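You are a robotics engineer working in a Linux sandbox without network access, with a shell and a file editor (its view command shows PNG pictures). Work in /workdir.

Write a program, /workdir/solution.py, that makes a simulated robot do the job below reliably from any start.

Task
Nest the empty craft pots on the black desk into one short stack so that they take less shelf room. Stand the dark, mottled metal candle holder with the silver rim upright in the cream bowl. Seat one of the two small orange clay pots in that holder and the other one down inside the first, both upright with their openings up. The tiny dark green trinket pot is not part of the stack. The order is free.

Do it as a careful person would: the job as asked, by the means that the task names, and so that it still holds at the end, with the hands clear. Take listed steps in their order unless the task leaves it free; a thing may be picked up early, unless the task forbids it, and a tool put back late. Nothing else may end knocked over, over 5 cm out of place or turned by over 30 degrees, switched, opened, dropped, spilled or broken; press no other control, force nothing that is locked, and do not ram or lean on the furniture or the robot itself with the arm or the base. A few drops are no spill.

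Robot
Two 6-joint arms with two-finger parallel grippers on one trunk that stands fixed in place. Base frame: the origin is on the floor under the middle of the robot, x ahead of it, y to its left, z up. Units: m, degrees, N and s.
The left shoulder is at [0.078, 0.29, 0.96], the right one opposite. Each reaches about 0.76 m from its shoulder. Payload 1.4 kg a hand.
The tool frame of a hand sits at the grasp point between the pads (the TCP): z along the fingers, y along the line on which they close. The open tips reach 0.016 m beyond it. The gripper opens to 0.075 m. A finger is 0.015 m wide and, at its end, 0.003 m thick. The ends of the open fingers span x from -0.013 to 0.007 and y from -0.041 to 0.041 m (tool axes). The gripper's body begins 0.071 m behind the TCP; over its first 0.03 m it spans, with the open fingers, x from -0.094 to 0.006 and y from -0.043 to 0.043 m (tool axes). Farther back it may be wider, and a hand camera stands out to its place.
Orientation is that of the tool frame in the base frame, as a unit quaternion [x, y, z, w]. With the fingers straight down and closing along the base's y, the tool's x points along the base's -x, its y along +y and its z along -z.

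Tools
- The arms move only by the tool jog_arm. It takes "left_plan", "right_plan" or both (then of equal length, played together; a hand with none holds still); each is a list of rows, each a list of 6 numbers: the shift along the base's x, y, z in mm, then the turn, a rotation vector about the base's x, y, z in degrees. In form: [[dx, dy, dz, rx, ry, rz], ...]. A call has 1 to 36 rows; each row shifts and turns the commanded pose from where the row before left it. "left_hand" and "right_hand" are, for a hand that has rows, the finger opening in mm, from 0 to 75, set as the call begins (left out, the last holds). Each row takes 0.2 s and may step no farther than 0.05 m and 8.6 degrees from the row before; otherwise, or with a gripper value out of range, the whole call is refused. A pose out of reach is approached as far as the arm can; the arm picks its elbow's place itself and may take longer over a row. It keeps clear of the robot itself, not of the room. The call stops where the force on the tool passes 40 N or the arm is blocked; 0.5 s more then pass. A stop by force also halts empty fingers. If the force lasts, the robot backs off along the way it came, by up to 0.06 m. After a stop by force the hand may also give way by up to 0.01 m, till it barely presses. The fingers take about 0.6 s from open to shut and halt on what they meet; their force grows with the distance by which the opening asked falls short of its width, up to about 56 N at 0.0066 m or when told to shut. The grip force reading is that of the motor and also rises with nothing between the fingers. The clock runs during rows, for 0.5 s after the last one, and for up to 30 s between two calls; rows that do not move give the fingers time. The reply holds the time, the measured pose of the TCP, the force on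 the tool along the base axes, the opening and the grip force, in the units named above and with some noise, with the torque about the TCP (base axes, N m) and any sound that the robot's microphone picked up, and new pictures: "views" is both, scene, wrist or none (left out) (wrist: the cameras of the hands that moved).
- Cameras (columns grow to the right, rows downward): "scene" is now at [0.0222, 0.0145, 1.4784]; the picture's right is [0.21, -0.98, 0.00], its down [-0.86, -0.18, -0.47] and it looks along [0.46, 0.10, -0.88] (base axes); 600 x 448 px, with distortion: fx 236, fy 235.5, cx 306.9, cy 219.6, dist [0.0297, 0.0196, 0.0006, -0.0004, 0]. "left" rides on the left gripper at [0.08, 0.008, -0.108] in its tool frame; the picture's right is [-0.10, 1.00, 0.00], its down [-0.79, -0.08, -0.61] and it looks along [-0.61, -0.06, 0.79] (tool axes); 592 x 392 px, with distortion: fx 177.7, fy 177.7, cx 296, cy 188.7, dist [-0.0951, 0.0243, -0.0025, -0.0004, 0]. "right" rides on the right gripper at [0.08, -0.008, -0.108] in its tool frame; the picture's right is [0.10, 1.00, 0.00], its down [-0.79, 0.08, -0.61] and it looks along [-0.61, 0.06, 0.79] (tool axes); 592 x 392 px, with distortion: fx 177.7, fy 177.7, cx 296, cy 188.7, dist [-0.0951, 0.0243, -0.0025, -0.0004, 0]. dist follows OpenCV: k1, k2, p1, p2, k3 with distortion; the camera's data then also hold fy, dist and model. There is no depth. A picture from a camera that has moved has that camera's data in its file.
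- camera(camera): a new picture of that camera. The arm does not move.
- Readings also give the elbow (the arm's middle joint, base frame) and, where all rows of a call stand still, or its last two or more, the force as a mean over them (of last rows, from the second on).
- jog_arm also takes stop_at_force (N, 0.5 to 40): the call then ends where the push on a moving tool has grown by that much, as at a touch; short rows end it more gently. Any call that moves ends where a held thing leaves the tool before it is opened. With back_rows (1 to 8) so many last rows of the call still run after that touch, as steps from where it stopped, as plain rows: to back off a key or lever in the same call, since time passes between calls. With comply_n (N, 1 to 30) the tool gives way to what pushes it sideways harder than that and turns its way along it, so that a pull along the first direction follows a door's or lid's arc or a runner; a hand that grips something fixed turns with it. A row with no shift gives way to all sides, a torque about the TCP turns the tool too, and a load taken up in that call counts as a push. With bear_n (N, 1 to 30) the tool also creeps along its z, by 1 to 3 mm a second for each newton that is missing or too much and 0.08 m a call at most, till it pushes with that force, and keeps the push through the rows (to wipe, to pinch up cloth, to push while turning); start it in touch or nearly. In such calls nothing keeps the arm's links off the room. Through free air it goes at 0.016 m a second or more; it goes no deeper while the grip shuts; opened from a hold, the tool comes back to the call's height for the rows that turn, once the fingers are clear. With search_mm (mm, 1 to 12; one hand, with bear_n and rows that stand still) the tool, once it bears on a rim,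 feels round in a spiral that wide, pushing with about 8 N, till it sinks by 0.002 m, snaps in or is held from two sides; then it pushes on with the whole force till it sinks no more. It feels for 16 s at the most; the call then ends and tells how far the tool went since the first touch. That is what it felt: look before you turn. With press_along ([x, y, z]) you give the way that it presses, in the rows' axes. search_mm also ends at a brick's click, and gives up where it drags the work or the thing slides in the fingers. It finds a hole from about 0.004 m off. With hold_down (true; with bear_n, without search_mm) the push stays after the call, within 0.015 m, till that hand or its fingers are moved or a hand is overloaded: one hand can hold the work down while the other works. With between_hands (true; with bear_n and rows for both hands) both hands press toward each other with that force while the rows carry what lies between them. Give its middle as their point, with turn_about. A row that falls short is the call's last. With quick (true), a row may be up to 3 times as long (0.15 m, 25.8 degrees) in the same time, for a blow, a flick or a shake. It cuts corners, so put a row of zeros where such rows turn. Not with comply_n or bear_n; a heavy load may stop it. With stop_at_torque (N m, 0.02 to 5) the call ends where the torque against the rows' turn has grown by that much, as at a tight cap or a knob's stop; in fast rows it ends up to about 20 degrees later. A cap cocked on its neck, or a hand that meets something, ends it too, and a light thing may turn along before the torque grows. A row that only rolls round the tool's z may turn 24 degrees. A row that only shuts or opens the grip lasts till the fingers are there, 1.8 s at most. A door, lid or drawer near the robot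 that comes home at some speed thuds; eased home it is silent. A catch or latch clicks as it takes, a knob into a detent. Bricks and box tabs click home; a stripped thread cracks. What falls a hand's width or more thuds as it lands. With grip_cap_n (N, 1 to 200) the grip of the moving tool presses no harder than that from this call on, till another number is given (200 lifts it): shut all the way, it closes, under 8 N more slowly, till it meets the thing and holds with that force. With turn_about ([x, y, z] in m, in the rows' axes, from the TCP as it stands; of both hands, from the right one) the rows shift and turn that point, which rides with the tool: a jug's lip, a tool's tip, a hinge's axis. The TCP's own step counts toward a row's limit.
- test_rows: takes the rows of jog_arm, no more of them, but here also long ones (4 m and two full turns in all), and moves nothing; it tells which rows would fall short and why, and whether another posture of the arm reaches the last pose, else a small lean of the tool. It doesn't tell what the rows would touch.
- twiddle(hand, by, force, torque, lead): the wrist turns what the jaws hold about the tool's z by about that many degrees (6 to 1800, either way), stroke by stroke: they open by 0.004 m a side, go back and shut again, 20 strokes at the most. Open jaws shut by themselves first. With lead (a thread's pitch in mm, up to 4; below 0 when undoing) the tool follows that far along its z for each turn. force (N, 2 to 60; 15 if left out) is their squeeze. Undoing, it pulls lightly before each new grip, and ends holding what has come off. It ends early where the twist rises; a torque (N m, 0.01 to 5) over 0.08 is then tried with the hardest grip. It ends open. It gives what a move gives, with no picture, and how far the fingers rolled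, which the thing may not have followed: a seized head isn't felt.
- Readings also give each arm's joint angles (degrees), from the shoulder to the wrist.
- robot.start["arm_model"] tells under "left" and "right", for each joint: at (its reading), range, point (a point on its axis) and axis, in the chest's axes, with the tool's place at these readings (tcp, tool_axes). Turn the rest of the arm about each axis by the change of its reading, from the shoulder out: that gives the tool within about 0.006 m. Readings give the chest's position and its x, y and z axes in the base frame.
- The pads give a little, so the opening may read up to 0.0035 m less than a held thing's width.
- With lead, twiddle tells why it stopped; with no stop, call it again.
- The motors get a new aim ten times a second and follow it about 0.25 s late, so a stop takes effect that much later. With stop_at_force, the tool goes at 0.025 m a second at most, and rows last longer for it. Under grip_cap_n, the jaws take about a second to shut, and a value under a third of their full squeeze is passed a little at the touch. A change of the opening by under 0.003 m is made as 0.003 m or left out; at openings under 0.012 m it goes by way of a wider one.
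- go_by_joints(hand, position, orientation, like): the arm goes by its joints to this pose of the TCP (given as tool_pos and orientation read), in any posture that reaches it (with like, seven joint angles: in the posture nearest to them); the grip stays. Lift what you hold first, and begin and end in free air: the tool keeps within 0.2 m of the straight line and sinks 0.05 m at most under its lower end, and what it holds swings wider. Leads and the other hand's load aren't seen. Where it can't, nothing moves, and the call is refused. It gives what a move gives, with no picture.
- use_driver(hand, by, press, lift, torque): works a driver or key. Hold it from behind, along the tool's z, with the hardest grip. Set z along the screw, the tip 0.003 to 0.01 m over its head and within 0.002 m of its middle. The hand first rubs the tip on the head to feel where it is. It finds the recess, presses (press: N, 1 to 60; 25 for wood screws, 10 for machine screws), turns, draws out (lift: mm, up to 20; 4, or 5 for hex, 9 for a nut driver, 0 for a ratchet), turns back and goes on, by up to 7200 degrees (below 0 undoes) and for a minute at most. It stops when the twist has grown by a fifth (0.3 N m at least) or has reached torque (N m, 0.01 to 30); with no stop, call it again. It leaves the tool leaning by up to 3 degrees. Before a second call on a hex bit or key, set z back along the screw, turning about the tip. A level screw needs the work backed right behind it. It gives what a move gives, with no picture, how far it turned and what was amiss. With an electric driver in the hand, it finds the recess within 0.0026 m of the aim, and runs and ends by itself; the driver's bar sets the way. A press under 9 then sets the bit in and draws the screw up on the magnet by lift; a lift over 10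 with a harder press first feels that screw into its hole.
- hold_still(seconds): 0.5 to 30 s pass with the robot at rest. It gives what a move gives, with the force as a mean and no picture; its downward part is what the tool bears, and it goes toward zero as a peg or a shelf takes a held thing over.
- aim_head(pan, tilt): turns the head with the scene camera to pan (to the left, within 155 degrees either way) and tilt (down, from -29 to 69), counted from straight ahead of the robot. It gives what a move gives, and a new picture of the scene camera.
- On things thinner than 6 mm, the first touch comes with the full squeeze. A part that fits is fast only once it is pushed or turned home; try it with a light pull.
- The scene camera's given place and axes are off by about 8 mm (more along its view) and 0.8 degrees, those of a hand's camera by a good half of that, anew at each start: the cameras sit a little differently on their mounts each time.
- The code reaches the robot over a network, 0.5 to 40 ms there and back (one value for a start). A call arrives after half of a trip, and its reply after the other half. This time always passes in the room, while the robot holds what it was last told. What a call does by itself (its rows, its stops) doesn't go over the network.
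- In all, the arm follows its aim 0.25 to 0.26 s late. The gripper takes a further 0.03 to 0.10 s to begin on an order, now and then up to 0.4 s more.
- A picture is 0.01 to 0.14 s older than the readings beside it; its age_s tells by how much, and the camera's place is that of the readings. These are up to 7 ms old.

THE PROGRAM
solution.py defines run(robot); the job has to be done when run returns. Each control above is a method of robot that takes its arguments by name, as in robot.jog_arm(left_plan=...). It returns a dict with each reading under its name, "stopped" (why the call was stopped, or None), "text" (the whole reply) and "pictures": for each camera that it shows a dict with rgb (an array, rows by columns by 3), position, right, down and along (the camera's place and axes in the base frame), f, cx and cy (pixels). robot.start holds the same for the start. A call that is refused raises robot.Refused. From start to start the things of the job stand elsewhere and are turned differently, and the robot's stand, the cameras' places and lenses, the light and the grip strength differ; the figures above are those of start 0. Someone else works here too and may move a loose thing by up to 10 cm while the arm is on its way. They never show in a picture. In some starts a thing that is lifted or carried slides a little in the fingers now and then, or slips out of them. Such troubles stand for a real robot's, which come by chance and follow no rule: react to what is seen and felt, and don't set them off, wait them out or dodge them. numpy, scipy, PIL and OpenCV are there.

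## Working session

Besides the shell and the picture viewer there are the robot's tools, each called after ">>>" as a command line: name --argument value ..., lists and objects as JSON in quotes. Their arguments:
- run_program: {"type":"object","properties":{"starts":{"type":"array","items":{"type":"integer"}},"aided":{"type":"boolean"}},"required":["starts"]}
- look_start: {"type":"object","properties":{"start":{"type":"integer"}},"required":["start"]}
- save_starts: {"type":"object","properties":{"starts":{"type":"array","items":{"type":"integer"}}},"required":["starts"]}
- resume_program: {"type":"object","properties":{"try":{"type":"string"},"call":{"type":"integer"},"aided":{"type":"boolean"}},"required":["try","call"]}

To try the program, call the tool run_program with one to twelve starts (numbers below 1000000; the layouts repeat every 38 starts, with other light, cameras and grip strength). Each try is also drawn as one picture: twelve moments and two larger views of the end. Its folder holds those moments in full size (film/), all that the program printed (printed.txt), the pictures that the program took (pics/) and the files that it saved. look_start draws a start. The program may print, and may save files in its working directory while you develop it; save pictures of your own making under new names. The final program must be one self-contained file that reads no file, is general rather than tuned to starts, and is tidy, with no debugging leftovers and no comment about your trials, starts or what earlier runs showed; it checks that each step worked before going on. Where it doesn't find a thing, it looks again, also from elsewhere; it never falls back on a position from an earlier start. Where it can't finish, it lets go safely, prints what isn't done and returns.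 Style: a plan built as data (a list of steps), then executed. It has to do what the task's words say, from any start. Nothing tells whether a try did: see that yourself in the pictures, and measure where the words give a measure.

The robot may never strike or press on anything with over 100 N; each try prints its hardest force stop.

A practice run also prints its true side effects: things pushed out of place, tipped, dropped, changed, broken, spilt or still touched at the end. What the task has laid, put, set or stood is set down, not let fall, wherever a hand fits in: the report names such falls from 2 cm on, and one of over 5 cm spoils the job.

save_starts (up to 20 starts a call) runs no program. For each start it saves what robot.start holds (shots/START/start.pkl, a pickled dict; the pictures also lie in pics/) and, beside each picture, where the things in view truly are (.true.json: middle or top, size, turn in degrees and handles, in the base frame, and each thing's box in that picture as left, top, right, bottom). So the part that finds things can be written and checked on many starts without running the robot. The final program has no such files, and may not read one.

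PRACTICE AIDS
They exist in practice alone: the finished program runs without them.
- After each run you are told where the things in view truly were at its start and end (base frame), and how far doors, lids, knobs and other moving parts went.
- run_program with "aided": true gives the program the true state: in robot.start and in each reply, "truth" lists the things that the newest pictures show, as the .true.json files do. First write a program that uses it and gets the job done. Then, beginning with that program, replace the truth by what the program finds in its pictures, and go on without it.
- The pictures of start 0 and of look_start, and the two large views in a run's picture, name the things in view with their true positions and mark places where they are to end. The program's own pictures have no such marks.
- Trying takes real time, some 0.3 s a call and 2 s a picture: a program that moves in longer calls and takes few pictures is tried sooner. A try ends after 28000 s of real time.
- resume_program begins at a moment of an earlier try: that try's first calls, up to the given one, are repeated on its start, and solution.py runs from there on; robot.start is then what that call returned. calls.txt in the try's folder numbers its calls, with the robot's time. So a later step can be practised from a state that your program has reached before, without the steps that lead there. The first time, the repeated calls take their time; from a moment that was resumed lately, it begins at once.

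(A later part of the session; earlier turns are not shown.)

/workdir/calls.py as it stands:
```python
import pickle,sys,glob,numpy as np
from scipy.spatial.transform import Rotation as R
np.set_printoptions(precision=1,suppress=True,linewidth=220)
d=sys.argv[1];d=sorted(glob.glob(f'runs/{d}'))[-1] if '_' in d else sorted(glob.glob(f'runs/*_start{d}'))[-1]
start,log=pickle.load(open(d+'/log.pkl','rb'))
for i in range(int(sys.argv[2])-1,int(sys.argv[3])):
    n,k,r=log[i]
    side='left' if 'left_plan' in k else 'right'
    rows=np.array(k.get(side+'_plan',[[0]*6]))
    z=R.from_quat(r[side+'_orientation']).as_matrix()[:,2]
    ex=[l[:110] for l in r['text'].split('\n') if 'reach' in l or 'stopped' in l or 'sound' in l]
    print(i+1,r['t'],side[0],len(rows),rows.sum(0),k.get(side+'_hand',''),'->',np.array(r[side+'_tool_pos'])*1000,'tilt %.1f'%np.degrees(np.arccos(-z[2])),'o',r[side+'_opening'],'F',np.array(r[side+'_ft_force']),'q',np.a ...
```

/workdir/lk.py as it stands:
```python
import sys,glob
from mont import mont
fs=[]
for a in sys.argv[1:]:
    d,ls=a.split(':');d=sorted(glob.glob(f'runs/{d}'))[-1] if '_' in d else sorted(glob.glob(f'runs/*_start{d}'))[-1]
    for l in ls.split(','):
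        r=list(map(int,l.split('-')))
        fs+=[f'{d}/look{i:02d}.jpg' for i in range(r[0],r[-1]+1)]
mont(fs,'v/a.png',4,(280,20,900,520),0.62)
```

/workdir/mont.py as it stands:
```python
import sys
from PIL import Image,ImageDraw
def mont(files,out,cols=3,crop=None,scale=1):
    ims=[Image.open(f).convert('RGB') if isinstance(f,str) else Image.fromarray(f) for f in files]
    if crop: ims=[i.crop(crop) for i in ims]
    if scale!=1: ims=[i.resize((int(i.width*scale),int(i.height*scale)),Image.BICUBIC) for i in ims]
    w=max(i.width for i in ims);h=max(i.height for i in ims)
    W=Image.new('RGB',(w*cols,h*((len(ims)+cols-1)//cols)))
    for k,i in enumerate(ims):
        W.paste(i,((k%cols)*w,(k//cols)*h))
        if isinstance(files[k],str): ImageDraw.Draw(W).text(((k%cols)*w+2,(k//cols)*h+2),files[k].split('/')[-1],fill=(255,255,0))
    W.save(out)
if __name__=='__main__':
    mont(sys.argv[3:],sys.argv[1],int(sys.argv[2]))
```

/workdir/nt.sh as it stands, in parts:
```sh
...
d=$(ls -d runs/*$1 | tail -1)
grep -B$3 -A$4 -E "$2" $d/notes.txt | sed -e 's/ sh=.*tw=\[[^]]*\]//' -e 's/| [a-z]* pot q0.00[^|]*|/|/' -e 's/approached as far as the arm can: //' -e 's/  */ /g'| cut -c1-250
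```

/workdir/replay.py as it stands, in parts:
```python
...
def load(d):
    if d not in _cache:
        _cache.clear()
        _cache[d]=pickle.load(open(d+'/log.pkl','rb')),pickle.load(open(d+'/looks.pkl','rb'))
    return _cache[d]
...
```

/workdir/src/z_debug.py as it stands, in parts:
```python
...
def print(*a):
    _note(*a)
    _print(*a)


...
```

```bash
cd /workdir && head -30 runs/020_start149/notes.txt | cut -c1-260; python3 calls.py 149 22 48
```

```text
calibrate left 0.95 [ 4.2  2.8 -5.8]
calibrate right 0.46 [ 1.8  1.  -8.2]
calibrate right 0.39 [ 1.5  1.  -7. ]
calibrate right 0.87 [ 1.5  1.  -8.2]
map [('bowl', 685, 25, 0, None), ('holder', 640, -160, 0, None), ('pot', 605, 175, 0, None), ('pot', 515, 75, 0, None), ('trinket', 790, 235, 0, None)]
plan 15s: holder>[56 -6] r37; pot>holder r32; pot>pot l42; holder>bowl l57
== holder None right [-1. 39. 58.]
L00 c25 r z=0.905 o=21.9 miss=[ 1  1 -4] sh=[-20 -11   3] tw=[-1.6  0.1 -0.4] | holder q0.98 [ 640 -161    0] 0d e[-16  -9   0] 0d n3
L01 c33 r z=0.844 o=21.9 miss=[1 0 3] sh=[-20 -11   2] tw=[-1.9 -0.1 -0.5] | holder q0.91 [ 640 -161    0] 0d e[-16  -9   0] 0d n2
L02 c40 r z=0.794 o=21.9 miss=[1 1 3] sh=[-19 -10   2] tw=[-1.8 -0.5 -0.4] | holder q0.92 [ 641 -159    0] 0d e[-15  -7   0] 0d n2
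L03 c47 r z=0.859 o=5.9 miss=[1 1 5] sh=[-19 -11   1] tw=[-1.9 -0.1 -0.5] | holder* q0.94 [ 644 -159   62] 2d e[-16  -7   0] 3d n2
L04 c49 r z=0.864 o=5.9 miss=[-1  2 -1] sh=[-19 -14   0] tw=[-2.  -0.3 -0.8] | holder* q0.88 [561 -65  66] 0d e[-16  -9   0] 1d n3
L05 c53 r z=0.832 o=5.9 miss=[0 1 0] sh=[-19 -15   0] tw=[-2.  -0.4 -0.6] | holder* q0.85 [560 -61  34] 0d e[-16  -9  -1] 1d n3
L06 c60 r z=0.798 o=5.9 miss=[-2  0  0] sh=[-19 -14   0] tw=[-2.  -0.4 -0.7] | holder* q0.87 [563 -59   0] 1d e[-16  -8  -1] 1d n3
L07 c64 r z=0.873 o=15.9 miss=[-1  0  1] sh=[-20 -14   1] tw=[-1.9 -0.2 -0.6] | holder q0.88 [560 -61   0] 0d e[-18 -10   0] 0d n4
== pot holder right [-5. 23. 48.]
L08 c66 r z=0.900 o=20.0 miss=[ -3  -1 -14] sh=[-22 -15  -1] tw=[-1.4  0.2 -0.5] | pot q1.00 [514  75   0] 0d e[-21 -10   0] 0d n3
L09 c72 r z=0.835 o=20.0 miss=[0 0 2] sh=[-22 -16  -2] tw=[-1.4  0.2 -0.5] | pot q1.00 [514  75   0] 0d e[-21 -10   0] 0d n3
L10 c83 r z=0.785 o=20.0 miss=[0 0 3] sh=[-22 -16  -3] tw=[-1.5  0.2 -0.5] | pot q0.99 [515  76   0] 0d e[-20  -9   0] 0d n2
  !! call 88 t=140.0 ['heard: thud, thud, thud', 'stopped in row 9 (right hand): the held thing left the tool; the commanded pose is now the measured one']
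Setback: stopped in row 9 (right hand): the held thing left the tool; the commanded pose is now the measured one
L11 c95 r z=0.888 o=20.0 miss=[ 1  1 -3] sh=[-23 -16   3] tw=[-1.7  0.3 -0.2] | holder q0.93 [557 -63   0] 0d e[-21 -12   0] 0d | pot q0.00 [557 -63   3] 0d e[ -71 -248    4] 0d n3
L12 c96 r z=0.889 o=20.0 miss=[ 1  1 -3] sh=[-23 -16   3] tw=[-1.7  0.3 -0.2] | holder q0.93 [558 -63   0] 0d e[-20 -12   0] 0d | pot q0.00 [558 -63   3] 0d e[ -70 -248    4] 0d n3
L13 c99 l z=1.031 o=20.0 miss=[ 1  0 -2] sh=[-21   5   9] tw=[ 2.2 -1.3  0. ] n3
L14 c102 r z=1.027 o=20.0 miss=[ 3  1 -2] sh=[-21 -18   8] tw=[-2.  -0.3  0.4] n3
L15 c106 r z=0.877 o=20.0 miss=[ 2  1 -2] sh=[-16 -24   3] tw=[-1.8  0.3 -0.4] | holder q0.94 [565 -70   0] 0d e[-13 -19   0] 0d | pot q0.00 [565 -70   3] 0d e[ -63 -255    4] 0d n3
L16 c107 r z=0.877 o=20.0 miss=[ 2  1 -2] sh=[-16 -24   3] tw=[-1.9  0.3 -0.4] | holder q0.95 [565 -70   0] 0d e[-13 -19   0] 0d | pot q0.00 [565 -70   3] 0d e[ -63 -255    4] 0d n3
L17 c110 l z=1.025 o=20.0 miss=[ 0  0 -2] sh=[-21   0  11] tw=[ 2.1 -1.3 -0.3] n3
L18 c113 r z=1.026 o=20.0 miss=[1 1 0] sh=[-15 -26   9] tw=[-2.2 -0.4  0.1] n3
L19 c117 r z=0.874 o=20.0 miss=[2 1 0] sh=[-25 -17   2] tw=[-2.4  0.2 -1.1] | holder q0.95 [556 -63   0] 0d e[-22 -12   0] 0d | pot q0.00 [556 -63   3] 0d e[ -72 -248    4] 0d n3
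22 41.4 r 13 [ -90.  -140.    20.     7.6   28.4  -20.6]  -> [ 269.3 -469.7 1017.1] tilt 25.2 o 0.0751 F [-1.7  1.9 -2.4] q [-13.4 108.7  60.2  83.5] []
23 42.6 r 1 [0 0 0 0 0 0]  -> [ 269.3 -469.8 1017.2] tilt 25.3 o 0.0751 F [-1.2  2.7 -1.8] q [-13.4 108.7  60.2  83.5] []
24 63.8 r 22 [ 330.2  340.5 -122.2   -1.   -11.3   38.7] 22.0 -> [ 598.8 -130.4  902.2] tilt 37.2 o 0.0219 F [-5.2 -1.9 -1.2] q [44.2 66.2 32.5 92.4] []
25 64.6 r 1 [0. 0. 0. 0. 0. 0.]  -> [ 598.8 -130.4  902.2] tilt 37.2 o 0.0219 F [-5.8 -1.9 -0.4] q [44.2 66.2 32.5 92.4] []
26 67.7 r 11 [ 67.3 -58.3 -53.1   0.2  -5.1  -1.4]  -> [ 665.8 -187.3  849. ] tilt 41.9 o 0.0219 F [-6.9 -1.5  1.2] q [56.8 57.6 23.8 89.8] []
27 68.6 r 2 [ 1.6 -0.4 -3.8 -0.1 -0.2  0.3]  -> [ 669.7 -187.2  848.8] tilt 42.7 o 0.0219 F [-5.1 -1.2  0.7] q [57.1 57.6 22.5 89.8] []
28 69.5 r 2 [-1.9 -0.5 -3.7 -0.1  0.6  0.1]  -> [ 669.7 -187.1  846.7] tilt 42.6 o 0.0219 F [1.3 0.5 1.2] q [57.3 57.7 22.3 89.6] []
29 70.4 r 2 [-1.9 -0.6 -1.8 -0.1  0.5 -0. ]  -> [ 665.6 -188.3  840. ] tilt 41.4 o 0.0219 F [-4.7 -0.2 -0.1] q [57.6 58.  22.9 89.6] []
30 71.4 r 2 [ 1.7  0.5  4.3  0.3 -0.6 -0.2]  -> [ 666.6 -188.3  841. ] tilt 41.7 o 0.0219 F [-6.4 -1.   0.1] q [57.6 58.  22.7 89.4] []
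31 72.3 r 2 [ 0.8  0.5  3.4  0.  -0.3 -0.4]  -> [ 667.9 -187.9  841.9] tilt 42.0 o 0.0219 F [2.8 0.9 0.5] q [57.6 58.1 22.3 89.7] []
32 73.2 r 2 [-0.3  0.1  2.5  0.2 -0.1 -0. ]  -> [ 667.  -188.1  841.3] tilt 41.9 o 0.0219 F [-0.7 -0.5 -1. ] q [57.6 58.1 22.5 89.6] []
33 73.9 r 1 [0. 0. 0. 0. 0. 0.]  -> [ 667.  -188.1  841.4] tilt 41.9 o 0.0219 F [-0.5 -0.3 -1.5] q [57.6 58.1 22.5 89.6] []
34 75.3 r 4 [ -0.6  -0.2 -24.3  -0.2   0.1  -0.3]  -> [ 669.4 -187.7  831.9] tilt 43.0 o 0.0219 F [1.1 0.1 1.2] q [57.9 60.3 18.8 89.7] []
35 76.3 r 2 [ -2.2  -0.2 -10.3  -0.5   0.9   0.1]  -> [ 666.1 -187.7  819.2] tilt 42.0 o 0.0219 F [-9.7 -1.1  1.6] q [58.8 60.9 18.4 89.8] []
36 77.2 r 2 [ 0.8 -0.2  1.1 -0.2 -0.  -0. ]  -> [ 666.2 -188.1  819.4] tilt 41.9 o 0.0219 F [-4.4 -1.3  1.1] q [58.8 60.9 18.4 89.7] []
37 78.5 r 4 [  0.   0. -25.   0.   0.   0.]  -> [ 669.2 -187.   799.4] tilt 42.3 o 0.0219 F [0.2 0.6 0.9] q [61.2 61.2 15.4 89.7] []
38 79.5 r 2 [-2.  -0.9 -3.6 -0.3  0.2 -0.1]  -> [ 665.7 -188.5  792.2] tilt 41.6 o 0.0219 F [1.4 0.  1.8] q [61.4 62.1 14.9 90.4] []
39 80.4 r 2 [ 1.2  0.5  2.9  0.2 -0.3  0.4]  -> [ 665.9 -188.9  792.3] tilt 41.6 o 0.0219 F [-3.3  0.1  1.7] q [61.4 62.1 14.9 90. ] []
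40 81.1 r 1 [0. 0. 0. 0. 0. 0.]  -> [ 665.9 -188.9  792.3] tilt 41.6 o 0.0219 F [-3.5 -0.8  1.5] q [61.4 62.1 14.9 90. ] []
41 82.1 r 2 [ 0.1  1.   0.5 -0.1  0.5  0.1]  -> [ 665.6 -188.2  792.2] tilt 41.5 o 0.0219 F [-6.1 -1.4  0.7] q [61.4 62.  15.  90.2] []
42 83.1 r 2 [1.3 1.1 3.4 0.2 0.  0.1]  -> [ 667.9 -187.3  796.5] tilt 41.7 o 0.0219 F [-6.6 -1.5  1.1] q [61.6 60.9 15.8 90.2] []
43 85.2 r 7 [0. 0. 0. 0. 0. 0.] 0.0 -> [ 667.1 -186.8  796.7] tilt 41.5 o 0.0059 F [-6.6 -1.5  1.6] q [61.6 60.6 16.4 89.7] []
44 87.5 r 9 [ 0.   0.  66.5  0.   0.   0. ]  -> [ 658.8 -188.9  835.7] tilt 38.3 o 0.0059 F [-0.7 -0.4 -4.1] q [59.  54.8 27.9 89.8] []
45 88.5 r 2 [ 3.5  0.8 11.4  0.2 -1.3 -0.1]  -> [ 664.3 -187.8  852.3] tilt 40.0 o 0.0059 F [ 5.6  0.9 -1.3] q [58.  53.7 28.2 89.8] []
46 89.4 r 2 [ 2.5  0.7  9.2  0.2 -1.3 -0.2]  -> [ 666.  -188.4  857.7] tilt 40.9 o 0.0059 F [ 2.6  0.8 -2.7] q [57.3 54.2 27.5 90.1] []
47 90.1 r 1 [0. 0. 0. 0. 0. 0.]  -> [ 666.  -188.4  857.8] tilt 40.9 o 0.0059 F [ 3.4  0.3 -2.6] q [57.3 54.2 27.5 90.1] []
48 92.8 r 10 [-77.3 100.9   0.4  -2.4   0.1  12.1]  -> [590.9 -88.2 864. ] tilt 40.7 o 0.0059 F [ 6.8  2.  -1. ] q [44.9 75.4 18.9 91.7] []
```

```bash
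cd /workdir && python3 calls.py 149 72 89 | cut -c1-200; python3 lk.py 149:9-10; ls runs/020_start149 runs/020_start149/film | head -40; python3 - <<'E'
import pickle
s,l=pickle.load(open('/workdir/runs/020_start149/log.pkl','rb'))
for i in (82,83,84,85,86,87,88):
    n,k,r=l[i]
    print(i+1,r['t'],r['right_finger_force'],[(t['name'],t['centre'],t.get('tilt')) for t in r.get('truth',[]) if 'clay' in t['name']])
E
```

```text
72 121.2 r 1 [0. 0. 0. 0. 0. 0.]  -> [513.7  98.8 837.3] tilt 37.0 o 0.02 F [-4.9 -3.9  0.5] q [59.3 53.1 31.3 82.7] []
73 122.7 r 4 [  0.5   0.7 -23.9   0.1  -0.   -0. ]  -> [515.6 100.9 819.6] tilt 37.4 o 0.02 F [1.1 2.  2. ] q [60.8 54.7 27.7 82.7] []
74 123.6 r 2 [-1.1 -1.1 -4.  -0.   0.2 -0.1]  -> [514.   98.8 811.9] tilt 37.2 o 0.02 F [3.3 2.1 1.3] q [60.8 56.4 26.2 82.7] []
75 124.5 r 2 [ 0.4  0.8  2.9  0.1  0.  -0.1]  -> [513.8  98.8 811.7] tilt 37.1 o 0.02 F [-4.5 -4.7  0.8] q [60.8 56.3 26.4 82.7] []
76 125.4 r 2 [ 0.6  0.8  3.1  0.2 -0.1 -0.2]  -> [515.  100.2 816.5] tilt 37.3 o 0.02 F [-4.9 -4.1  0. ] q [60.9 55.3 27.2 82.7] []
77 126.4 r 2 [-0.5 -0.5 -1.2  0.   0.1 -0.1]  -> [514.7 100.5 816.6] tilt 37.4 o 0.02 F [1.6 1.7 1.8] q [60.8 55.3 27.  82.7] []
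78 127.3 r 2 [-0.3 -0.8 -1.3 -0.1  0.   0.1]  -> [513.4  98.9 812.4] tilt 37.1 o 0.02 F [2.6 1.6 0.7] q [60.8 56.2 26.5 82.7] []
79 128.2 r 2 [ 0.9  0.7  2.5 -0.  -0.2  0.2]  -> [513.4  99.  812.4] tilt 37.0 o 0.02 F [-3.  -2.1 -0.3] q [60.8 56.2 26.6 82.7] []
80 129.5 r 4 [  0.   0. -25.   0.   0.   0.]  -> [515.5 101.8 797.4] tilt 37.8 o 0.02 F [0.8 1.  1.6] q [62.4 57.  23.5 82.7] []
81 130.5 r 2 [-1.  -1.9 -6.5 -0.4  0.2  0.1]  -> [514.1  98.8 787.6] tilt 36.9 o 0.02 F [-2.4 -1.3  0.7] q [63.1 57.4 23.2 82.7] []
82 131.4 r 2 [ 0.3  0.8  2.3  0.2 -0.3 -0.1]  -> [514.3  99.6 787.4] tilt 37.2 o 0.02 F [2.  1.1 0.3] q [63.1 57.7 22.6 82.7] []
83 132.1 r 1 [0. 0. 0. 0. 0. 0.]  -> [514.3  99.6 787.4] tilt 37.2 o 0.02 F [1.6 1.4 0.8] q [63.1 57.8 22.6 82.7] []
84 133.2 r 2 [ 0.3  0.3  0.2 -0.1 -0.  -0. ]  -> [514.3  99.6 787.3] tilt 37.2 o 0.02 F [ 1.7  2.  -0.7] q [63.1 57.8 22.6 82.7] []
85 134.1 r 2 [ 0.3  0.3  2.8 -0.1 -0.1 -0.1]  -> [514.3  99.5 787.4] tilt 37.2 o 0.02 F [ 0.   0.3 -0.3] q [63.  57.7 22.6 82.7] []
86 135.0 r 2 [ 0.3  0.4  2.7 -0.1 -0.1 -0.1]  -> [514.   99.4 788.8] tilt 36.9 o 0.02 F [-4.1 -4.1  0.8] q [63.1 57.2 23.4 82.9] []
87 137.3 r 7 [0. 0. 0. 0. 0. 0.] 0.0 -> [518.9 100.9 794.5] tilt 37.8 o 0.007 F [-0.2  0.9  0.3] q [63.  56.5 23.3 83.3] []
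88 140.0 r 10 [ 0.   0.  79.9  0.   0.   0. ]  -> [513.8  96.6 851.8] tilt 35.6 o 0.0 F [ 0.4  0.8 -0.3] q [59.9 48.3 36.8 83.3] ['row 9 (right hand): the held thing left the tool; the commanded pose 
89 141.5 r 5 [0. 0. 0. 0. 0. 0.]  -> [513.8  96.6 851.8] tilt 35.6 o 0.0 F [ 0.2 -0.2 -0.1] q [59.9 48.3 36.8 83.3] []
runs/020_start149:
calls.txt
film
film.png
log.pkl
look00.jpg
look01.jpg
look02.jpg
look03.jpg
look04.jpg
look05.jpg
look06.jpg
look07.jpg
look08.jpg
look09.jpg
look10.jpg
look100.jpg
look101.jpg
look102.jpg
look103.jpg
look104.jpg
look105.jpg
look106.jpg
look107.jpg
look108.jpg
look109.jpg
look11.jpg
look110.jpg
look111.jpg
look112.jpg
look113.jpg
look114.jpg
look115.jpg
look116.jpg
look117.jpg
look118.jpg
look119.jpg
look12.jpg
look120.jpg
look121.jpg
83 132.1 0.1 [('small clay pot', [0.535, 0.085, 0.763], 0), ('small clay pot', [0.628, 0.185, 0.763], 0)]
84 133.2 0.1 [('small clay pot', [0.535, 0.085, 0.763], 0), ('small clay pot', [0.628, 0.185, 0.763], 0)]
85 134.1 0.1 [('small clay pot', [0.535, 0.085, 0.763], 0), ('small clay pot', [0.628, 0.185, 0.763], 0)]
86 135.0 0.1 [('small clay pot', [0.535, 0.085, 0.763], 0), ('small clay pot', [0.628, 0.185, 0.763], 0)]
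87 137.3 48.1 [('small clay pot', [0.537, 0.089, 0.766], 9), ('small clay pot', [0.628, 0.185, 0.763], 0)]
88 140.0 45.7 [('small clay pot', [0.599, -0.238, 0.058], 108), ('small clay pot', [0.628, 0.185, 0.763], 0)]
89 141.5 46.4 [('small clay pot', [0.67, -0.575, 0.02], 82), ('small clay pot', [0.628, 0.185, 0.763], 0)]
```

View /workdir/v/a.png

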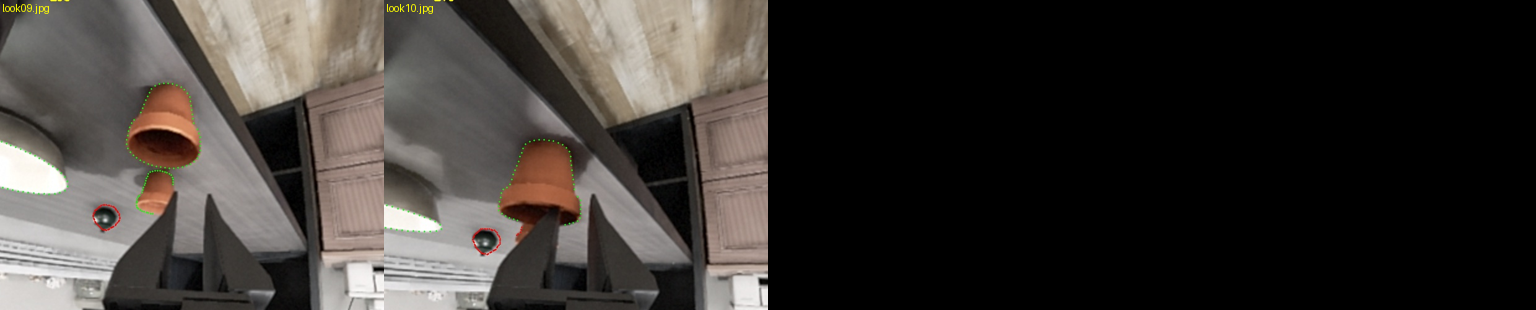

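```bash
cd /workdir && cat > t36.py <<'E'
import pickle,glob,sys,numpy as np
from scipy.spatial.transform import Rotation as R
np.set_printoptions(precision=1,suppress=True,linewidth=220)
for d in sorted(sum([glob.glob(f'runs/{p}_start*') for p in sys.argv[1:]],[])):
    try: s,l=pickle.load(open(d+'/log.pkl','rb'))
    except Exception: continue
    for i,(n,k,r) in enumerate(l):
        if k.get('grip_cap_n') not in (None,200):
            side='left' if 'left_plan' in k else 'right'
            o=r[side+'_opening']
            if o>0.02: continue
            p=np.array(r[side+'_tool_pos']);p0=np.array(l[i-1][2][side+'_tool_pos'])
            T=[t for t in r.get('truth',[]) if 'clay' in t['name']]
            if not T: continue
            t=min(T,key=lambda t:np.linalg.norm(np.array(t['centre'])-p))
            z=R.from_quat(r[side+'_orientation']).as_matrix()[:,2]
            end=''
            for j in range(i+1,min(i+40,len(l))):
                kk,rr=l[j][1],l[j][2]
                if side+'_hand' in kk: break
                if rr['stopped'] and 'left the tool' in rr['stopped']:
                    T=[x for x in l[j+1][2].get('truth',[]) if 'clay' in x['name']]
                    end=f"LOST +{j-i} z={rr[side+'_tool_pos'][2]:.3f} {[(x['centre'],x['tilt']) for x in T]} from {t['centre']}";break
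            nx=l[i+1][2][side+'_opening']
            print(d[5:],side[0],f"tilt{np.degrees(np.arccos(-z[2])):.0f} o={o*1000:.1f}>{nx*1000:.1f} F={r[side+'_finger_force']:.0f}",(p-p0)*1000,'pot z',t['centre'][2],t['tilt'],end)
E
python3 t36.py 012 013 014 015 016 017 018 019 020 | cut -c1-220
```

```text
012_start15 l tilt11 o=7.8>7.8 F=40 [-0.5  2.4  2.8] pot z 0.764 4 
012_start17 r tilt21 o=6.7>6.3 F=45 [0.6 1.3 0.9] pot z 0.764 2 
012_start18 r tilt27 o=8.4>8.4 F=42 [3.8 0.2 3.7] pot z 0.765 5 
012_start19 r tilt34 o=7.0>6.6 F=44 [ 5.3 -0.8  5. ] pot z 0.765 8 
012_start24 l tilt12 o=3.4>3.1 F=35 [-1.2 -2.6  2.1] pot z 0.765 8 
012_start25 r tilt16 o=3.6>1.9 F=31 [ 2.1 -1.5  1.8] pot z 0.764 4 
012_start26 l tilt14 o=7.6>6.3 F=38 [ 0.  -0.9  0. ] pot z 0.764 4 
012_start28 r tilt19 o=4.3>3.9 F=33 [-0.5  1.5  0.9] pot z 0.764 2 
012_start29 l tilt14 o=6.6>6.4 F=50 [-1.2 -1.4 -3.2] pot z 0.764 4 
012_start3 r tilt26 o=7.5>7.5 F=38 [3.  2.7 3.4] pot z 0.765 6 
012_start31 l tilt10 o=6.8>1.6 F=47 [-0.1 -2.2  0. ] pot z 0.764 4 
015_start12 r tilt12 o=3.0>3.0 F=53 [ 2.8 -0.8  3.8] pot z 0.766 9 
015_start17 l tilt11 o=4.7>3.7 F=38 [ 1.  -1.3  0.9] pot z 0.764 3 
015_start32 l tilt12 o=2.9>2.9 F=34 [-1.  -3.2  0.4] pot z 0.765 5 
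015_start34 r tilt15 o=6.4>6.4 F=38 [ 1.3 -0.8  1.4] pot z 0.764 2 
015_start35 r tilt38 o=5.7>5.7 F=36 [5.6 3.4 6.2] pot z 0.766 10 
015_start36 r tilt14 o=2.6>2.3 F=53 [ 1.9 -1.5  2.7] pot z 0.765 5 
015_start41 r tilt26 o=7.0>6.7 F=47 [ 3.9 -0.9  4. ] pot z 0.765 7 
015_start48 l tilt23 o=4.7>2.0 F=32 [ 2.3 -2.2  3.3] pot z 0.765 6 
015_start49 l tilt13 o=2.5>2.2 F=33 [ 2.6 -4.   3.3] pot z 0.765 7 
015_start51 l tilt10 o=2.4>2.4 F=36 [ 1.  -4.   3.9] pot z 0.765 7 
015_start56 l tilt25 o=8.1>7.9 F=43 [ 1.5 -2.2  2.6] pot z 0.764 3 
015_start71 r tilt16 o=6.0>5.3 F=41 [ 0.4 -1.   0.8] pot z 0.764 2 
016_start107 l tilt9 o=5.7>5.3 F=31 [-1.  -2.8  2.4] pot z 0.765 5 
016_start109 r tilt16 o=4.8>4.8 F=52 [ 0.7 -2.1  0.7] pot z 0.765 6 
016_start37 r tilt14 o=7.1>6.0 F=41 [ 0.5 -0.2  0.4] pot z 0.764 2 
016_start51 l tilt10 o=2.4>2.4 F=36 [-1.5 -5.1  2.6] pot z 0.765 7 
016_start51 l tilt13 o=2.1>1.8 F=36 [-0.8 -4.   4.5] pot z 0.765 8 
016_start71 r tilt15 o=2.2>1.9 F=52 [ 2.8 -3.3  3.2] pot z 0.765 8 
016_start73 r tilt37 o=8.5>7.2 F=41 [1.8 0.6 0.4] pot z 0.763 1 
016_start79 r tilt26 o=8.1>8.1 F=43 [2.7 1.4 3.8] pot z 0.765 6 
016_start80 l tilt10 o=2.2>2.2 F=35 [-0.9 -3.6  3.9] pot z 0.765 7 
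016_start90 r tilt27 o=6.6>6.3 F=49 [ 5.  -0.2  2.6] pot z 0.765 6 
016_start94 l tilt29 o=8.8>8.0 F=37 [-1.6 -0.9 -2. ] pot z 0.764 2 
016_start95 l tilt25 o=7.8>7.8 F=43 [ 0.9 -1.7  3.3] pot z 0.765 6 
018_start117 r tilt15 o=7.7>7.6 F=48 [ 0.7 -1.5  0.6] pot z 0.764 3 
018_start124 l tilt10 o=8.7>7.3 F=36 [-0.4 -0.5  0.2] pot z 0.764 2 
018_start86 l tilt28 o=1.9>1.9 F=36 [ 2.5 -2.7  4.7] pot z 0.766 11 
020_start117 l tilt7 o=4.5>3.9 F=36 [-0.7 -0.5  1.1] pot z 0.764 2 
020_start147 r tilt21 o=1.7>1.7 F=52 [ 2.9 -3.3  4.3] pot z 0.766 9 
020_start149 r tilt38 o=7.0>0.0 F=48 [4.9 1.5 5.7] pot z 0.766 9 LOST +1 z=0.852 [([0.67, -0.575, 0.02], 82), ([0.628, 0.185, 0.763], 0)] from [0.537, 0.089, 0.766]
020_start155 l tilt18 o=8.4>8.2 F=42 [1.9 1.3 2. ] pot z 0.764 3 
020_start156 l tilt10 o=1.8>1.8 F=35 [-1.7 -4.4  4.2] pot z 0.765 7 
020_start160 r tilt16 o=8.1>7.8 F=42 [1.2 1.  2.6] pot z 0.764 2 
020_start162 l tilt16 o=2.5>2.5 F=33 [ 0.8 -1.   5.1] pot z 0.766 9 
020_start163 l tilt12 o=2.4>2.2 F=34 [ 1.5 -3.9  4.2] pot z 0.765 7 
020_start164 l tilt14 o=8.5>8.3 F=38 [ 1.4 -1.6  1.4] pot z 0.764 3 
020_start170 r tilt19 o=7.6>7.2 F=36 [-0.6 -1.8  0.4] pot z 0.765 5 
020_start171 l tilt26 o=2.2>2.2 F=34 [5.9 0.6 4.2] pot z 0.766 8 
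020_start193 r tilt15 o=7.8>7.5 F=45 [ 0.6 -1.3  1. ] pot z 0.764 2 
```

View /workdir/runs/020_start149/film.png

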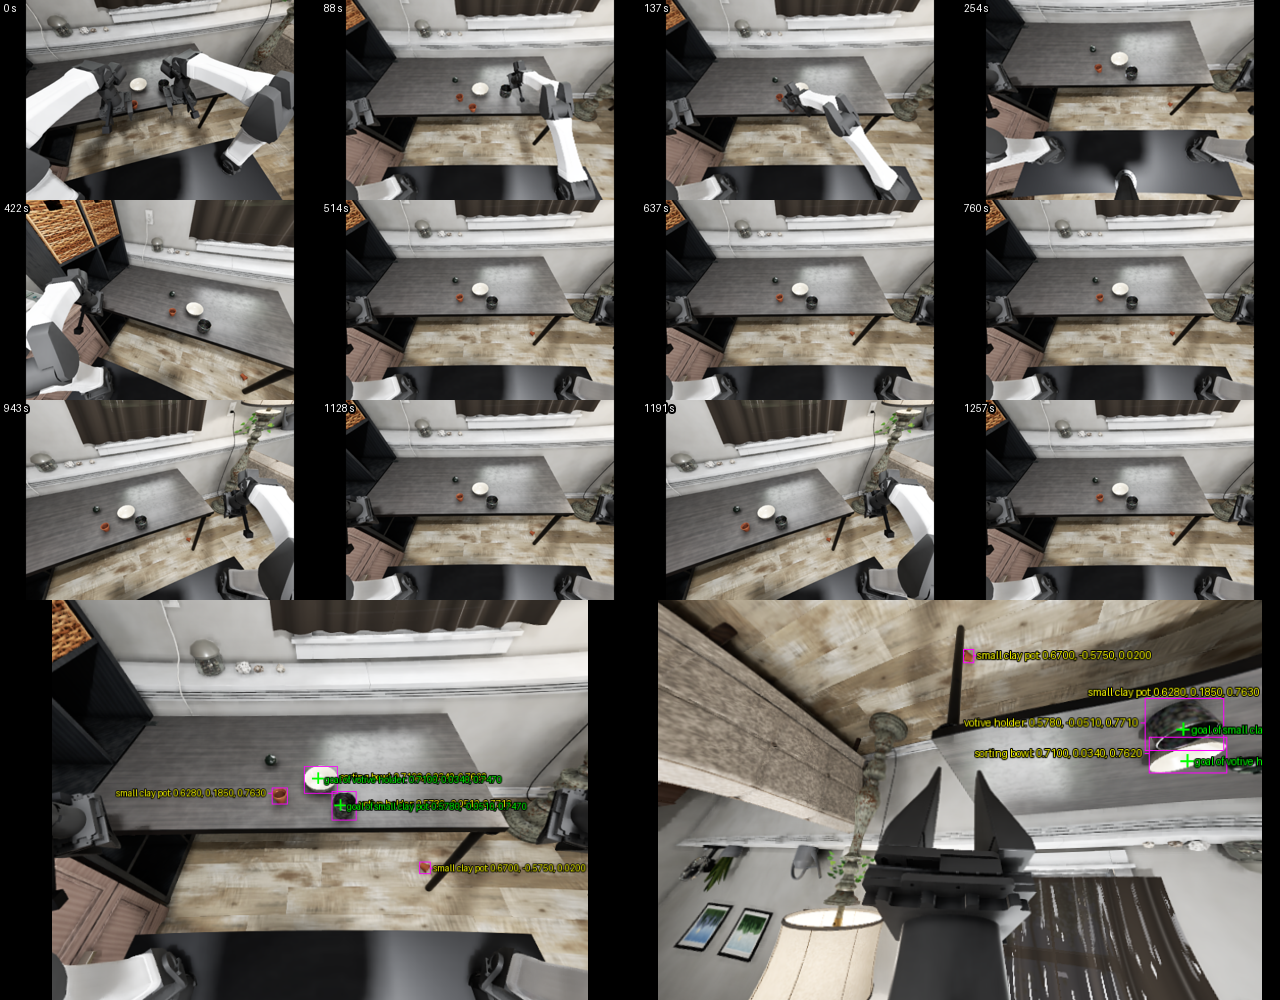

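```bash
cd /workdir && cat > t37.py <<'E'
import pickle,glob,sys,numpy as np
np.set_printoptions(precision=1,suppress=True,linewidth=220)
n_=0
for d in sorted(sum([glob.glob(f'runs/{p}_start*') for p in sys.argv[1:]],[])):
    try: s,l=pickle.load(open(d+'/log.pkl','rb'))
    except Exception: continue
    n_+=1
    last=None
    for i,(n,k,r) in enumerate(l):
        if k.get('grip_cap_n'):
            side='left' if 'left_plan' in k else 'right'
            p=np.array(r[side+'_tool_pos'])
            T=[t for t in r.get('truth',[]) if 'trinket' not in t['name']]
            if not T: continue
            t=min(T,key=lambda t:np.linalg.norm(np.array(t['centre'])-p))
            last=(i,side,t,p,r[side+'_opening'])
        if r.get('stopped') and 'left the tool' in r['stopped'] and last:
            j,side,t,p,o=last
            T=[x for x in l[min(i+1,len(l)-1)][2].get('truth',[]) if x['name']==t['name']]
            x=min(T,key=lambda x:np.linalg.norm(np.array(x['centre'][:2])-t['centre'][:2])) if T else None
            rows=np.array(k[side+'_plan'])
            print(d[5:],t['name'][:7],f"o={o*1000:.1f} +{i-j} calls",r['stopped'][8:17],len(rows),rows.sum(0)[:3],'rose',(np.array(r[side+'_tool_pos'])-p)*1000,x and (np.round((np.array(x['centre'])-t['centre'])*1000),x['tilt']),[q for q in r['text'].split('\n') if 'heard' in q])
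print(n_)
E
python3 t37.py 00? 01? 02? | cut -c1-220
```

```text
015_start56 small c o=2.1 +1 calls in row 7  9 [ 0.   0.  64.9] rose [-0.4  1.4 46.2] (array([ -7.,   6., -27.]), 0) []
016_start107 votive  o=6.8 +5 calls in row 7  18 [274.2   5.4   1.6] rose [108.3 -19.5  87.7] (array([138.,  18.,   0.]), 0) []
020_start149 small c o=7.0 +1 calls in row 9  10 [ 0.   0.  79.9] rose [-5.1 -4.3 57.3] (array([91., 96., -3.]), 0) ['heard: thud, thud, thud']
020_start193 small c o=4.6 +1 calls in row 9  9 [ 0.   0.  68.1] rose [-6.1 -7.  47.6] (array([ -6., -11., -27.]), 0) []
53
```

```bash
cd /workdir && tail -5 runs/020_start149/notes.txt | cut -c1-200; grep -v "^calib" runs/020_start164/notes.txt | sed -e 's/ tw=\[[^]]*\]//' -e 's/| [a-z]* pot q0.00[^|]*|/|/' -e 's/approached as far as the arm can: //' -e 's/  */ /g'| cut -c1-230 | head -75
```

```text
L153 c486 l z=1.025 o=20.0 miss=[ 0  3 -5] sh=[-25  -1  14] tw=[ 1.4 -0.5 -0.9] n3
L154 c489 r z=1.023 o=20.0 miss=[-3  2  3] sh=[-20 -20   8] tw=[-2.1 -0.4 -0. ] n3
Setback: not all things of the stack are to be seen
Not done: the holder is not upright in the bowl; the second pot is not upright in the first
end tilts [('holder', 0), ('g bowl', 0), ('ay pot', 82), ('ay pot', 0)]
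map [('bowl', 705, 75, 0, None), ('holder', 800, -155, 0, None), ('pot', 660, -125, 0, None), ('pot', 600, -10, 0, None), ('trinket', 605, 205, 0, None), ('trinket', 940, -570, 0, None)]
plan 21s: pot>[38 24] r42; holder>[38 0] r57N; pot>holder l12; pot>pot r42; holder>bowl l57
== pot None right [-3. 0. 43.]
L00 c15 r z=0.900 o=75.1 miss=[ 3 0 -3] sh=[-10 6 14] | pot q0.98 [ 658 -124 0] 0d e[-2 2 0] 0d n4
L01 c18 r z=0.832 o=75.1 miss=[0 0 0] sh=[-10 7 13] | pot q0.98 [ 659 -122 0] 0d e[-1 4 0] 0d n4
L02 c27 r z=0.783 o=75.1 miss=[0 0 1] sh=[-9 6 14] | pot q0.92 [ 660 -121 0] 0d e[0 5 0] 0d n3
L03 c34 r z=0.862 o=51.3 miss=[-1 -1 -1] sh=[-11 5 13] | pot* q0.90 [ 660 -122 80] 1d e[-1 4 1] 0d n3
L04 c36 r z=0.884 o=51.3 miss=[ -4 0 -20] sh=[-11 5 13] | pot* q1.00 [384 240 101] 3d e[-1 -2 3] 0d n1
L05 c42 r z=0.815 o=51.3 miss=[ 0 -1 1] sh=[-11 5 13] | pot* q1.00 [380 241 33] 0d e[-1 -2 4] 2d n1
L06 c57 r z=0.786 o=51.3 miss=[-1 -4 -3] sh=[-11 5 13] | pot* q1.00 [382 245 3] 1d e[-2 -2 3] 1d n1
L07 c61 r z=0.845 o=61.4 miss=[1 1 7] sh=[-10 7 7] | pot q1.00 [381 242 0] 0d e[-1 -4 0] 0d n1
== holder None right [-47. -1. 47.]
L08 c63 r z=0.880 o=61.4 miss=[ 0 -3 4] sh=[-11 6 16] | holder q0.97 [ 808 -159 0] 0d e[5 1 0] 0d n1
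L09 c65 r z=0.895 o=61.4 miss=[ -2 0 -13] sh=[-10 2 22] | holder q0.89 [ 806 -154 0] 0d e[3 6 0] 0d n1
L10 c73 r z=0.818 o=61.4 miss=[1 0 4] sh=[-10 3 18] | holder q0.98 [ 806 -154 0] 0d e[3 6 0] 0d n1
 !! call 77 t=140.3 ['right hand out of reach, row 1 (row 1: the arm is stretched; short by 0.009 m and 2.0 degrees)']
 !! call 78 t=141.6 ['right hand out of reach, row 1 (row 1: the arm is stretched; short by 0.008 m and 2.0 degrees)', 'stopped in row 2 (right hand): the arm was blocked; the commanded pose is now the measured one']
Setback: stopped in row 2 (right hand): the arm was blocked; the commanded pose is now the measured one
L11 c83 r z=0.883 o=20.3 miss=[ 4 1 -3] sh=[-9 31 17] | holder q0.84 [ 828 -143 0] 0d e[ 9 18 0] 0d n2
L12 c84 r z=0.881 o=20.3 miss=[ 4 1 -4] sh=[-10 18 16] | holder q0.95 [ 827 -149 0] 0d e[ 8 12 0] 0d n2
L13 c87 l z=0.884 o=20.5 miss=[-3 -3 -4] sh=[0 0 0] n0
L14 c89 l z=0.880 o=20.5 miss=[ 1 -1 2] sh=[-10 4 1] n3
tumble0 5s pot q1.07 tilt 0 yaw 0 [376. 247. 764.] truth ([0.382, 0.246, 0.763], 0)
L15 c92 r z=0.881 o=20.3 miss=[-1 2 -5] sh=[-7 17 11] n2
L16 c94 r z=0.884 o=20.3 miss=[ 0 0 -5] sh=[-6 17 11] n1
tumble1 6s pot q1.09 tilt 0 yaw 0 [597. -0. 764.] truth ([0.598, -0.011, 0.763], 0)
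map [('bowl', 706, 83, 0, None), ('holder', 829, -156, 0, None), ('pot', 380, 245, 0, None), ('pot', 601, -8, 0, None), ('trinket', 605, 205, 0, None), ('trinket', 940, -570, 0, None), ('trinket', 580, -325, 0, None)]
plan 11s: holder>[38 0] r62N; pot>holder l12; pot>pot l42; holder>bowl l57
== holder None right [-50. 1. 47.]
L17 c97 r z=0.885 o=60.3 miss=[ 0 3 -3] sh=[-5 10 19] | holder q0.99 [ 832 -151 0] 0d e[13 10 0] 0d n1
L18 c99 r z=0.884 o=60.3 miss=[ 0 2 -6] sh=[-4 7 24] | holder q0.85 [ 830 -147 0] 0d e[11 14 0] 0d n1
L19 c102 r z=0.819 o=60.3 miss=[1 0 0] sh=[-4 8 20] | holder q0.99 [ 830 -148 0] 0d e[11 13 0] 0d n1
 !! call 104 t=235.6 ['right hand out of reach, row 3 (row 3: the arm is stretched; short by 0.006 m and 0.0 degrees)']
 !! call 105 t=236.3 ['right hand out of reach, row 1 (row 1: the arm is stretched; short by 0.007 m and 1.0 degrees)']
 !! call 106 t=237.2 ['right hand out of reach, row 1 (row 1: the arm is stretched; short by 0.012 m and 2.0 degrees)']
L20 c107 r z=0.806 o=60.3 miss=[-1 0 -3] sh=[-5 10 23] | holder q0.94 [ 830 -154 0] 0d e[-2 7 0] 0d n1
L21 c115 r z=0.819 o=60.3 miss=[1 1 1] sh=[ 1 10 19] | holder q0.95 [ 812 -152 0] 0d e[17 12 0] 0d n1
L22 c121 r z=0.784 o=60.3 miss=[1 0 2] sh=[ 1 10 18] | holder q0.92 [ 811 -153 0] 0d e[16 11 0] 0d n1
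L23 c132 r z=0.831 o=2.3 miss=[2 0 5] sh=[ 1 10 18] | holder* q0.57 [ 792 -158 97] 63d e[ 9 14 4] 62d n1
L24 c134 r z=0.878 o=2.3 miss=[ -6 1 -15] sh=[-3 12 16] | holder* q0.77 [389 -7 76] 10d e[ 1 0 14] 10d n2
L25 c138 r z=0.836 o=2.3 miss=[2 0 0] sh=[-4 11 15] | holder* q0.72 [378 -2 34] 0d e[ 0 -1 12] 1d n2
L26 c144 r z=0.815 o=2.2 miss=[ -1 0 -10] sh=[-5 10 15] | holder* q0.72 [381 0 13] 1d e[ 0 -2 12] 2d n2
L27 c148 r z=0.835 o=2.2 miss=[0 0 1] sh=[-5 10 15] | holder* q0.75 [380 0 32] 0d e[ 0 -2 12] 1d n2
L28 c156 r z=0.815 o=2.2 miss=[ 0 0 -3] sh=[-5 10 15] | holder* q0.71 [381 0 13] 1d e[-1 -2 12] 2d n2
L29 c161 r z=0.836 o=2.2 miss=[ 0 -1 0] sh=[-5 10 15] | holder* q0.70 [380 0 34] 0d e[-1 -1 13] 1d n2
L30 c168 r z=0.815 o=2.2 miss=[ 0 0 -3] sh=[-5 10 15] | holder* q0.76 [382 -1 13] 2d e[ 1 -2 12] 1d n2
Setback: the holder does not go down
L31 c173 r z=0.865 o=2.2 miss=[0 1 3] sh=[-5 11 14] | holder* q0.71 [382 -2 64] 2d e[ 2 -2 13] 0d n2
L32 c175 r z=0.869 o=2.2 miss=[-3 -2 -1] sh=[-4 11 14] | holder* q0.78 [383 -17 67] 1d e[ 0 -1 12] 1d n2
L33 c178 r z=0.836 o=2.2 miss=[-1 0 0] sh=[-4 10 14] | holder* q0.70 [381 -21 34] 0d e[-1 -1 12] 1d n2
L34 c183 r z=0.814 o=2.2 miss=[-1 1 -2] sh=[-4 9 14] | holder* q0.77 [382 -22 13] 1d e[ 1 -2 13] 0d n2
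L35 c190 r z=0.836 o=2.2 miss=[2 1 0] sh=[-4 10 14] | holder* q0.72 [378 -21 34] 1d e[ 1 -2 13] 1d n2
L36 c197 r z=0.816 o=2.2 miss=[ 0 0 -3] sh=[-4 10 14] | holder* q0.73 [380 -20 14] 0d e[ 1 -3 13] 1d n2
L37 c201 r z=0.835 o=2.2 miss=[0 1 1] sh=[-4 10 14] | holder* q0.70 [380 -21 33] 0d e[ 1 -2 13] 1d n2
L38 c208 r z=0.815 o=2.2 miss=[-1 0 -3] sh=[-5 10 14] | holder* q0.74 [381 -20 13] 0d e[ 0 -2 12] 1d n2
Setback: the holder does not go down
L39 c213 r z=0.865 o=2.2 miss=[0 1 3] sh=[-4 10 14] | holder* q0.79 [378 -20 62] 1d e[ 0 -2 12] 1d n2
L40 c215 r z=0.866 o=2.2 miss=[0 1 2] sh=[-4 10 14] | holder* q0.79 [380 -21 64] 0d e[-1 0 13] 1d n2
L41 c218 r z=0.836 o=2.2 miss=[0 0 0] sh=[-4 10 14] | holder* q0.71 [380 -20 34] 0d e[ 0 0 12] 1d n2
L42 c224 r z=0.814 o=2.2 miss=[-1 -1 -8] sh=[-4 9 14] | holder* q0.77 [384 -21 12] 2d e[ 1 -2 12] 0d n2
L43 c228 r z=0.836 o=2.2 miss=[1 1 0] sh=[-4 10 14] | holder* q0.70 [378 -21 34] 1d e[ 1 -2 13] 1d n2
L44 c236 r z=0.815 o=2.2 miss=[ -2 -2 -10] sh=[-4 9 14] | holder* q0.70 [383 -18 13] 0d e[ 0 -2 12] 2d n2
L45 c240 r z=0.835 o=2.2 miss=[0 0 1] sh=[-4 10 14] | holder* q0.66 [379 -20 32] 0d e[ 1 -3 12] 2d n2
L46 c249 r z=0.815 o=2.2 miss=[ 0 0 -9] sh=[-4 9 14] | holder* q0.74 [381 -20 13] 0d e[ 1 -2 12] 2d n2
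Setback: the holder does not go down
L47 c254 r z=0.865 o=2.2 miss=[1 0 3] sh=[-4 10 13] | holder* q0.82 [378 -18 62] 1d e[ 0 -1 12] 2d n2
L48 c256 r z=0.869 o=2.2 miss=[-1 -1 -1] sh=[-4 10 13] | holder* q0.78 [382 -18 67] 0d e[-1 0 11] 1d n2
L49 c259 r z=0.838 o=2.2 miss=[-1 -1 -1] sh=[-4 10 13] | holder* q0.72 [381 -19 35] 0d e[ 0 0 11] 1d n2
L50 c265 r z=0.813 o=2.2 miss=[-1 -1 -8] sh=[-4 9 13] | holder* q0.73 [381 -20 11] 0d e[ 0 -1 11] 1d n2
L51 c272 r z=0.882 o=20.2 miss=[-1 1 -7] sh=[-3 10 9] | holder q0.84 [381 -18 0] 0d e[1 2 0] 0d n3
L52 c273 r z=0.882 o=20.2 miss=[-1 1 -7] sh=[-3 9 8] | holder q0.85 [381 -19 0] 0d e[1 1 0] 0d n3
L53 c275 r z=0.891 o=20.2 miss=[ 3 1 -8] sh=[-6 11 11] n1
L54 c277 r z=0.890 o=20.2 miss=[ 0 -2 -10] sh=[-5 8 11] n1
tumble2 7s pot q1.10 tilt 0 yaw 0 [599. -9. 764.] truth ([0.598, -0.011, 0.763], 0)
L55 c280 l z=0.878 o=20.5 miss=[-1 0 -3] sh=[-7 16 -3] n1
```

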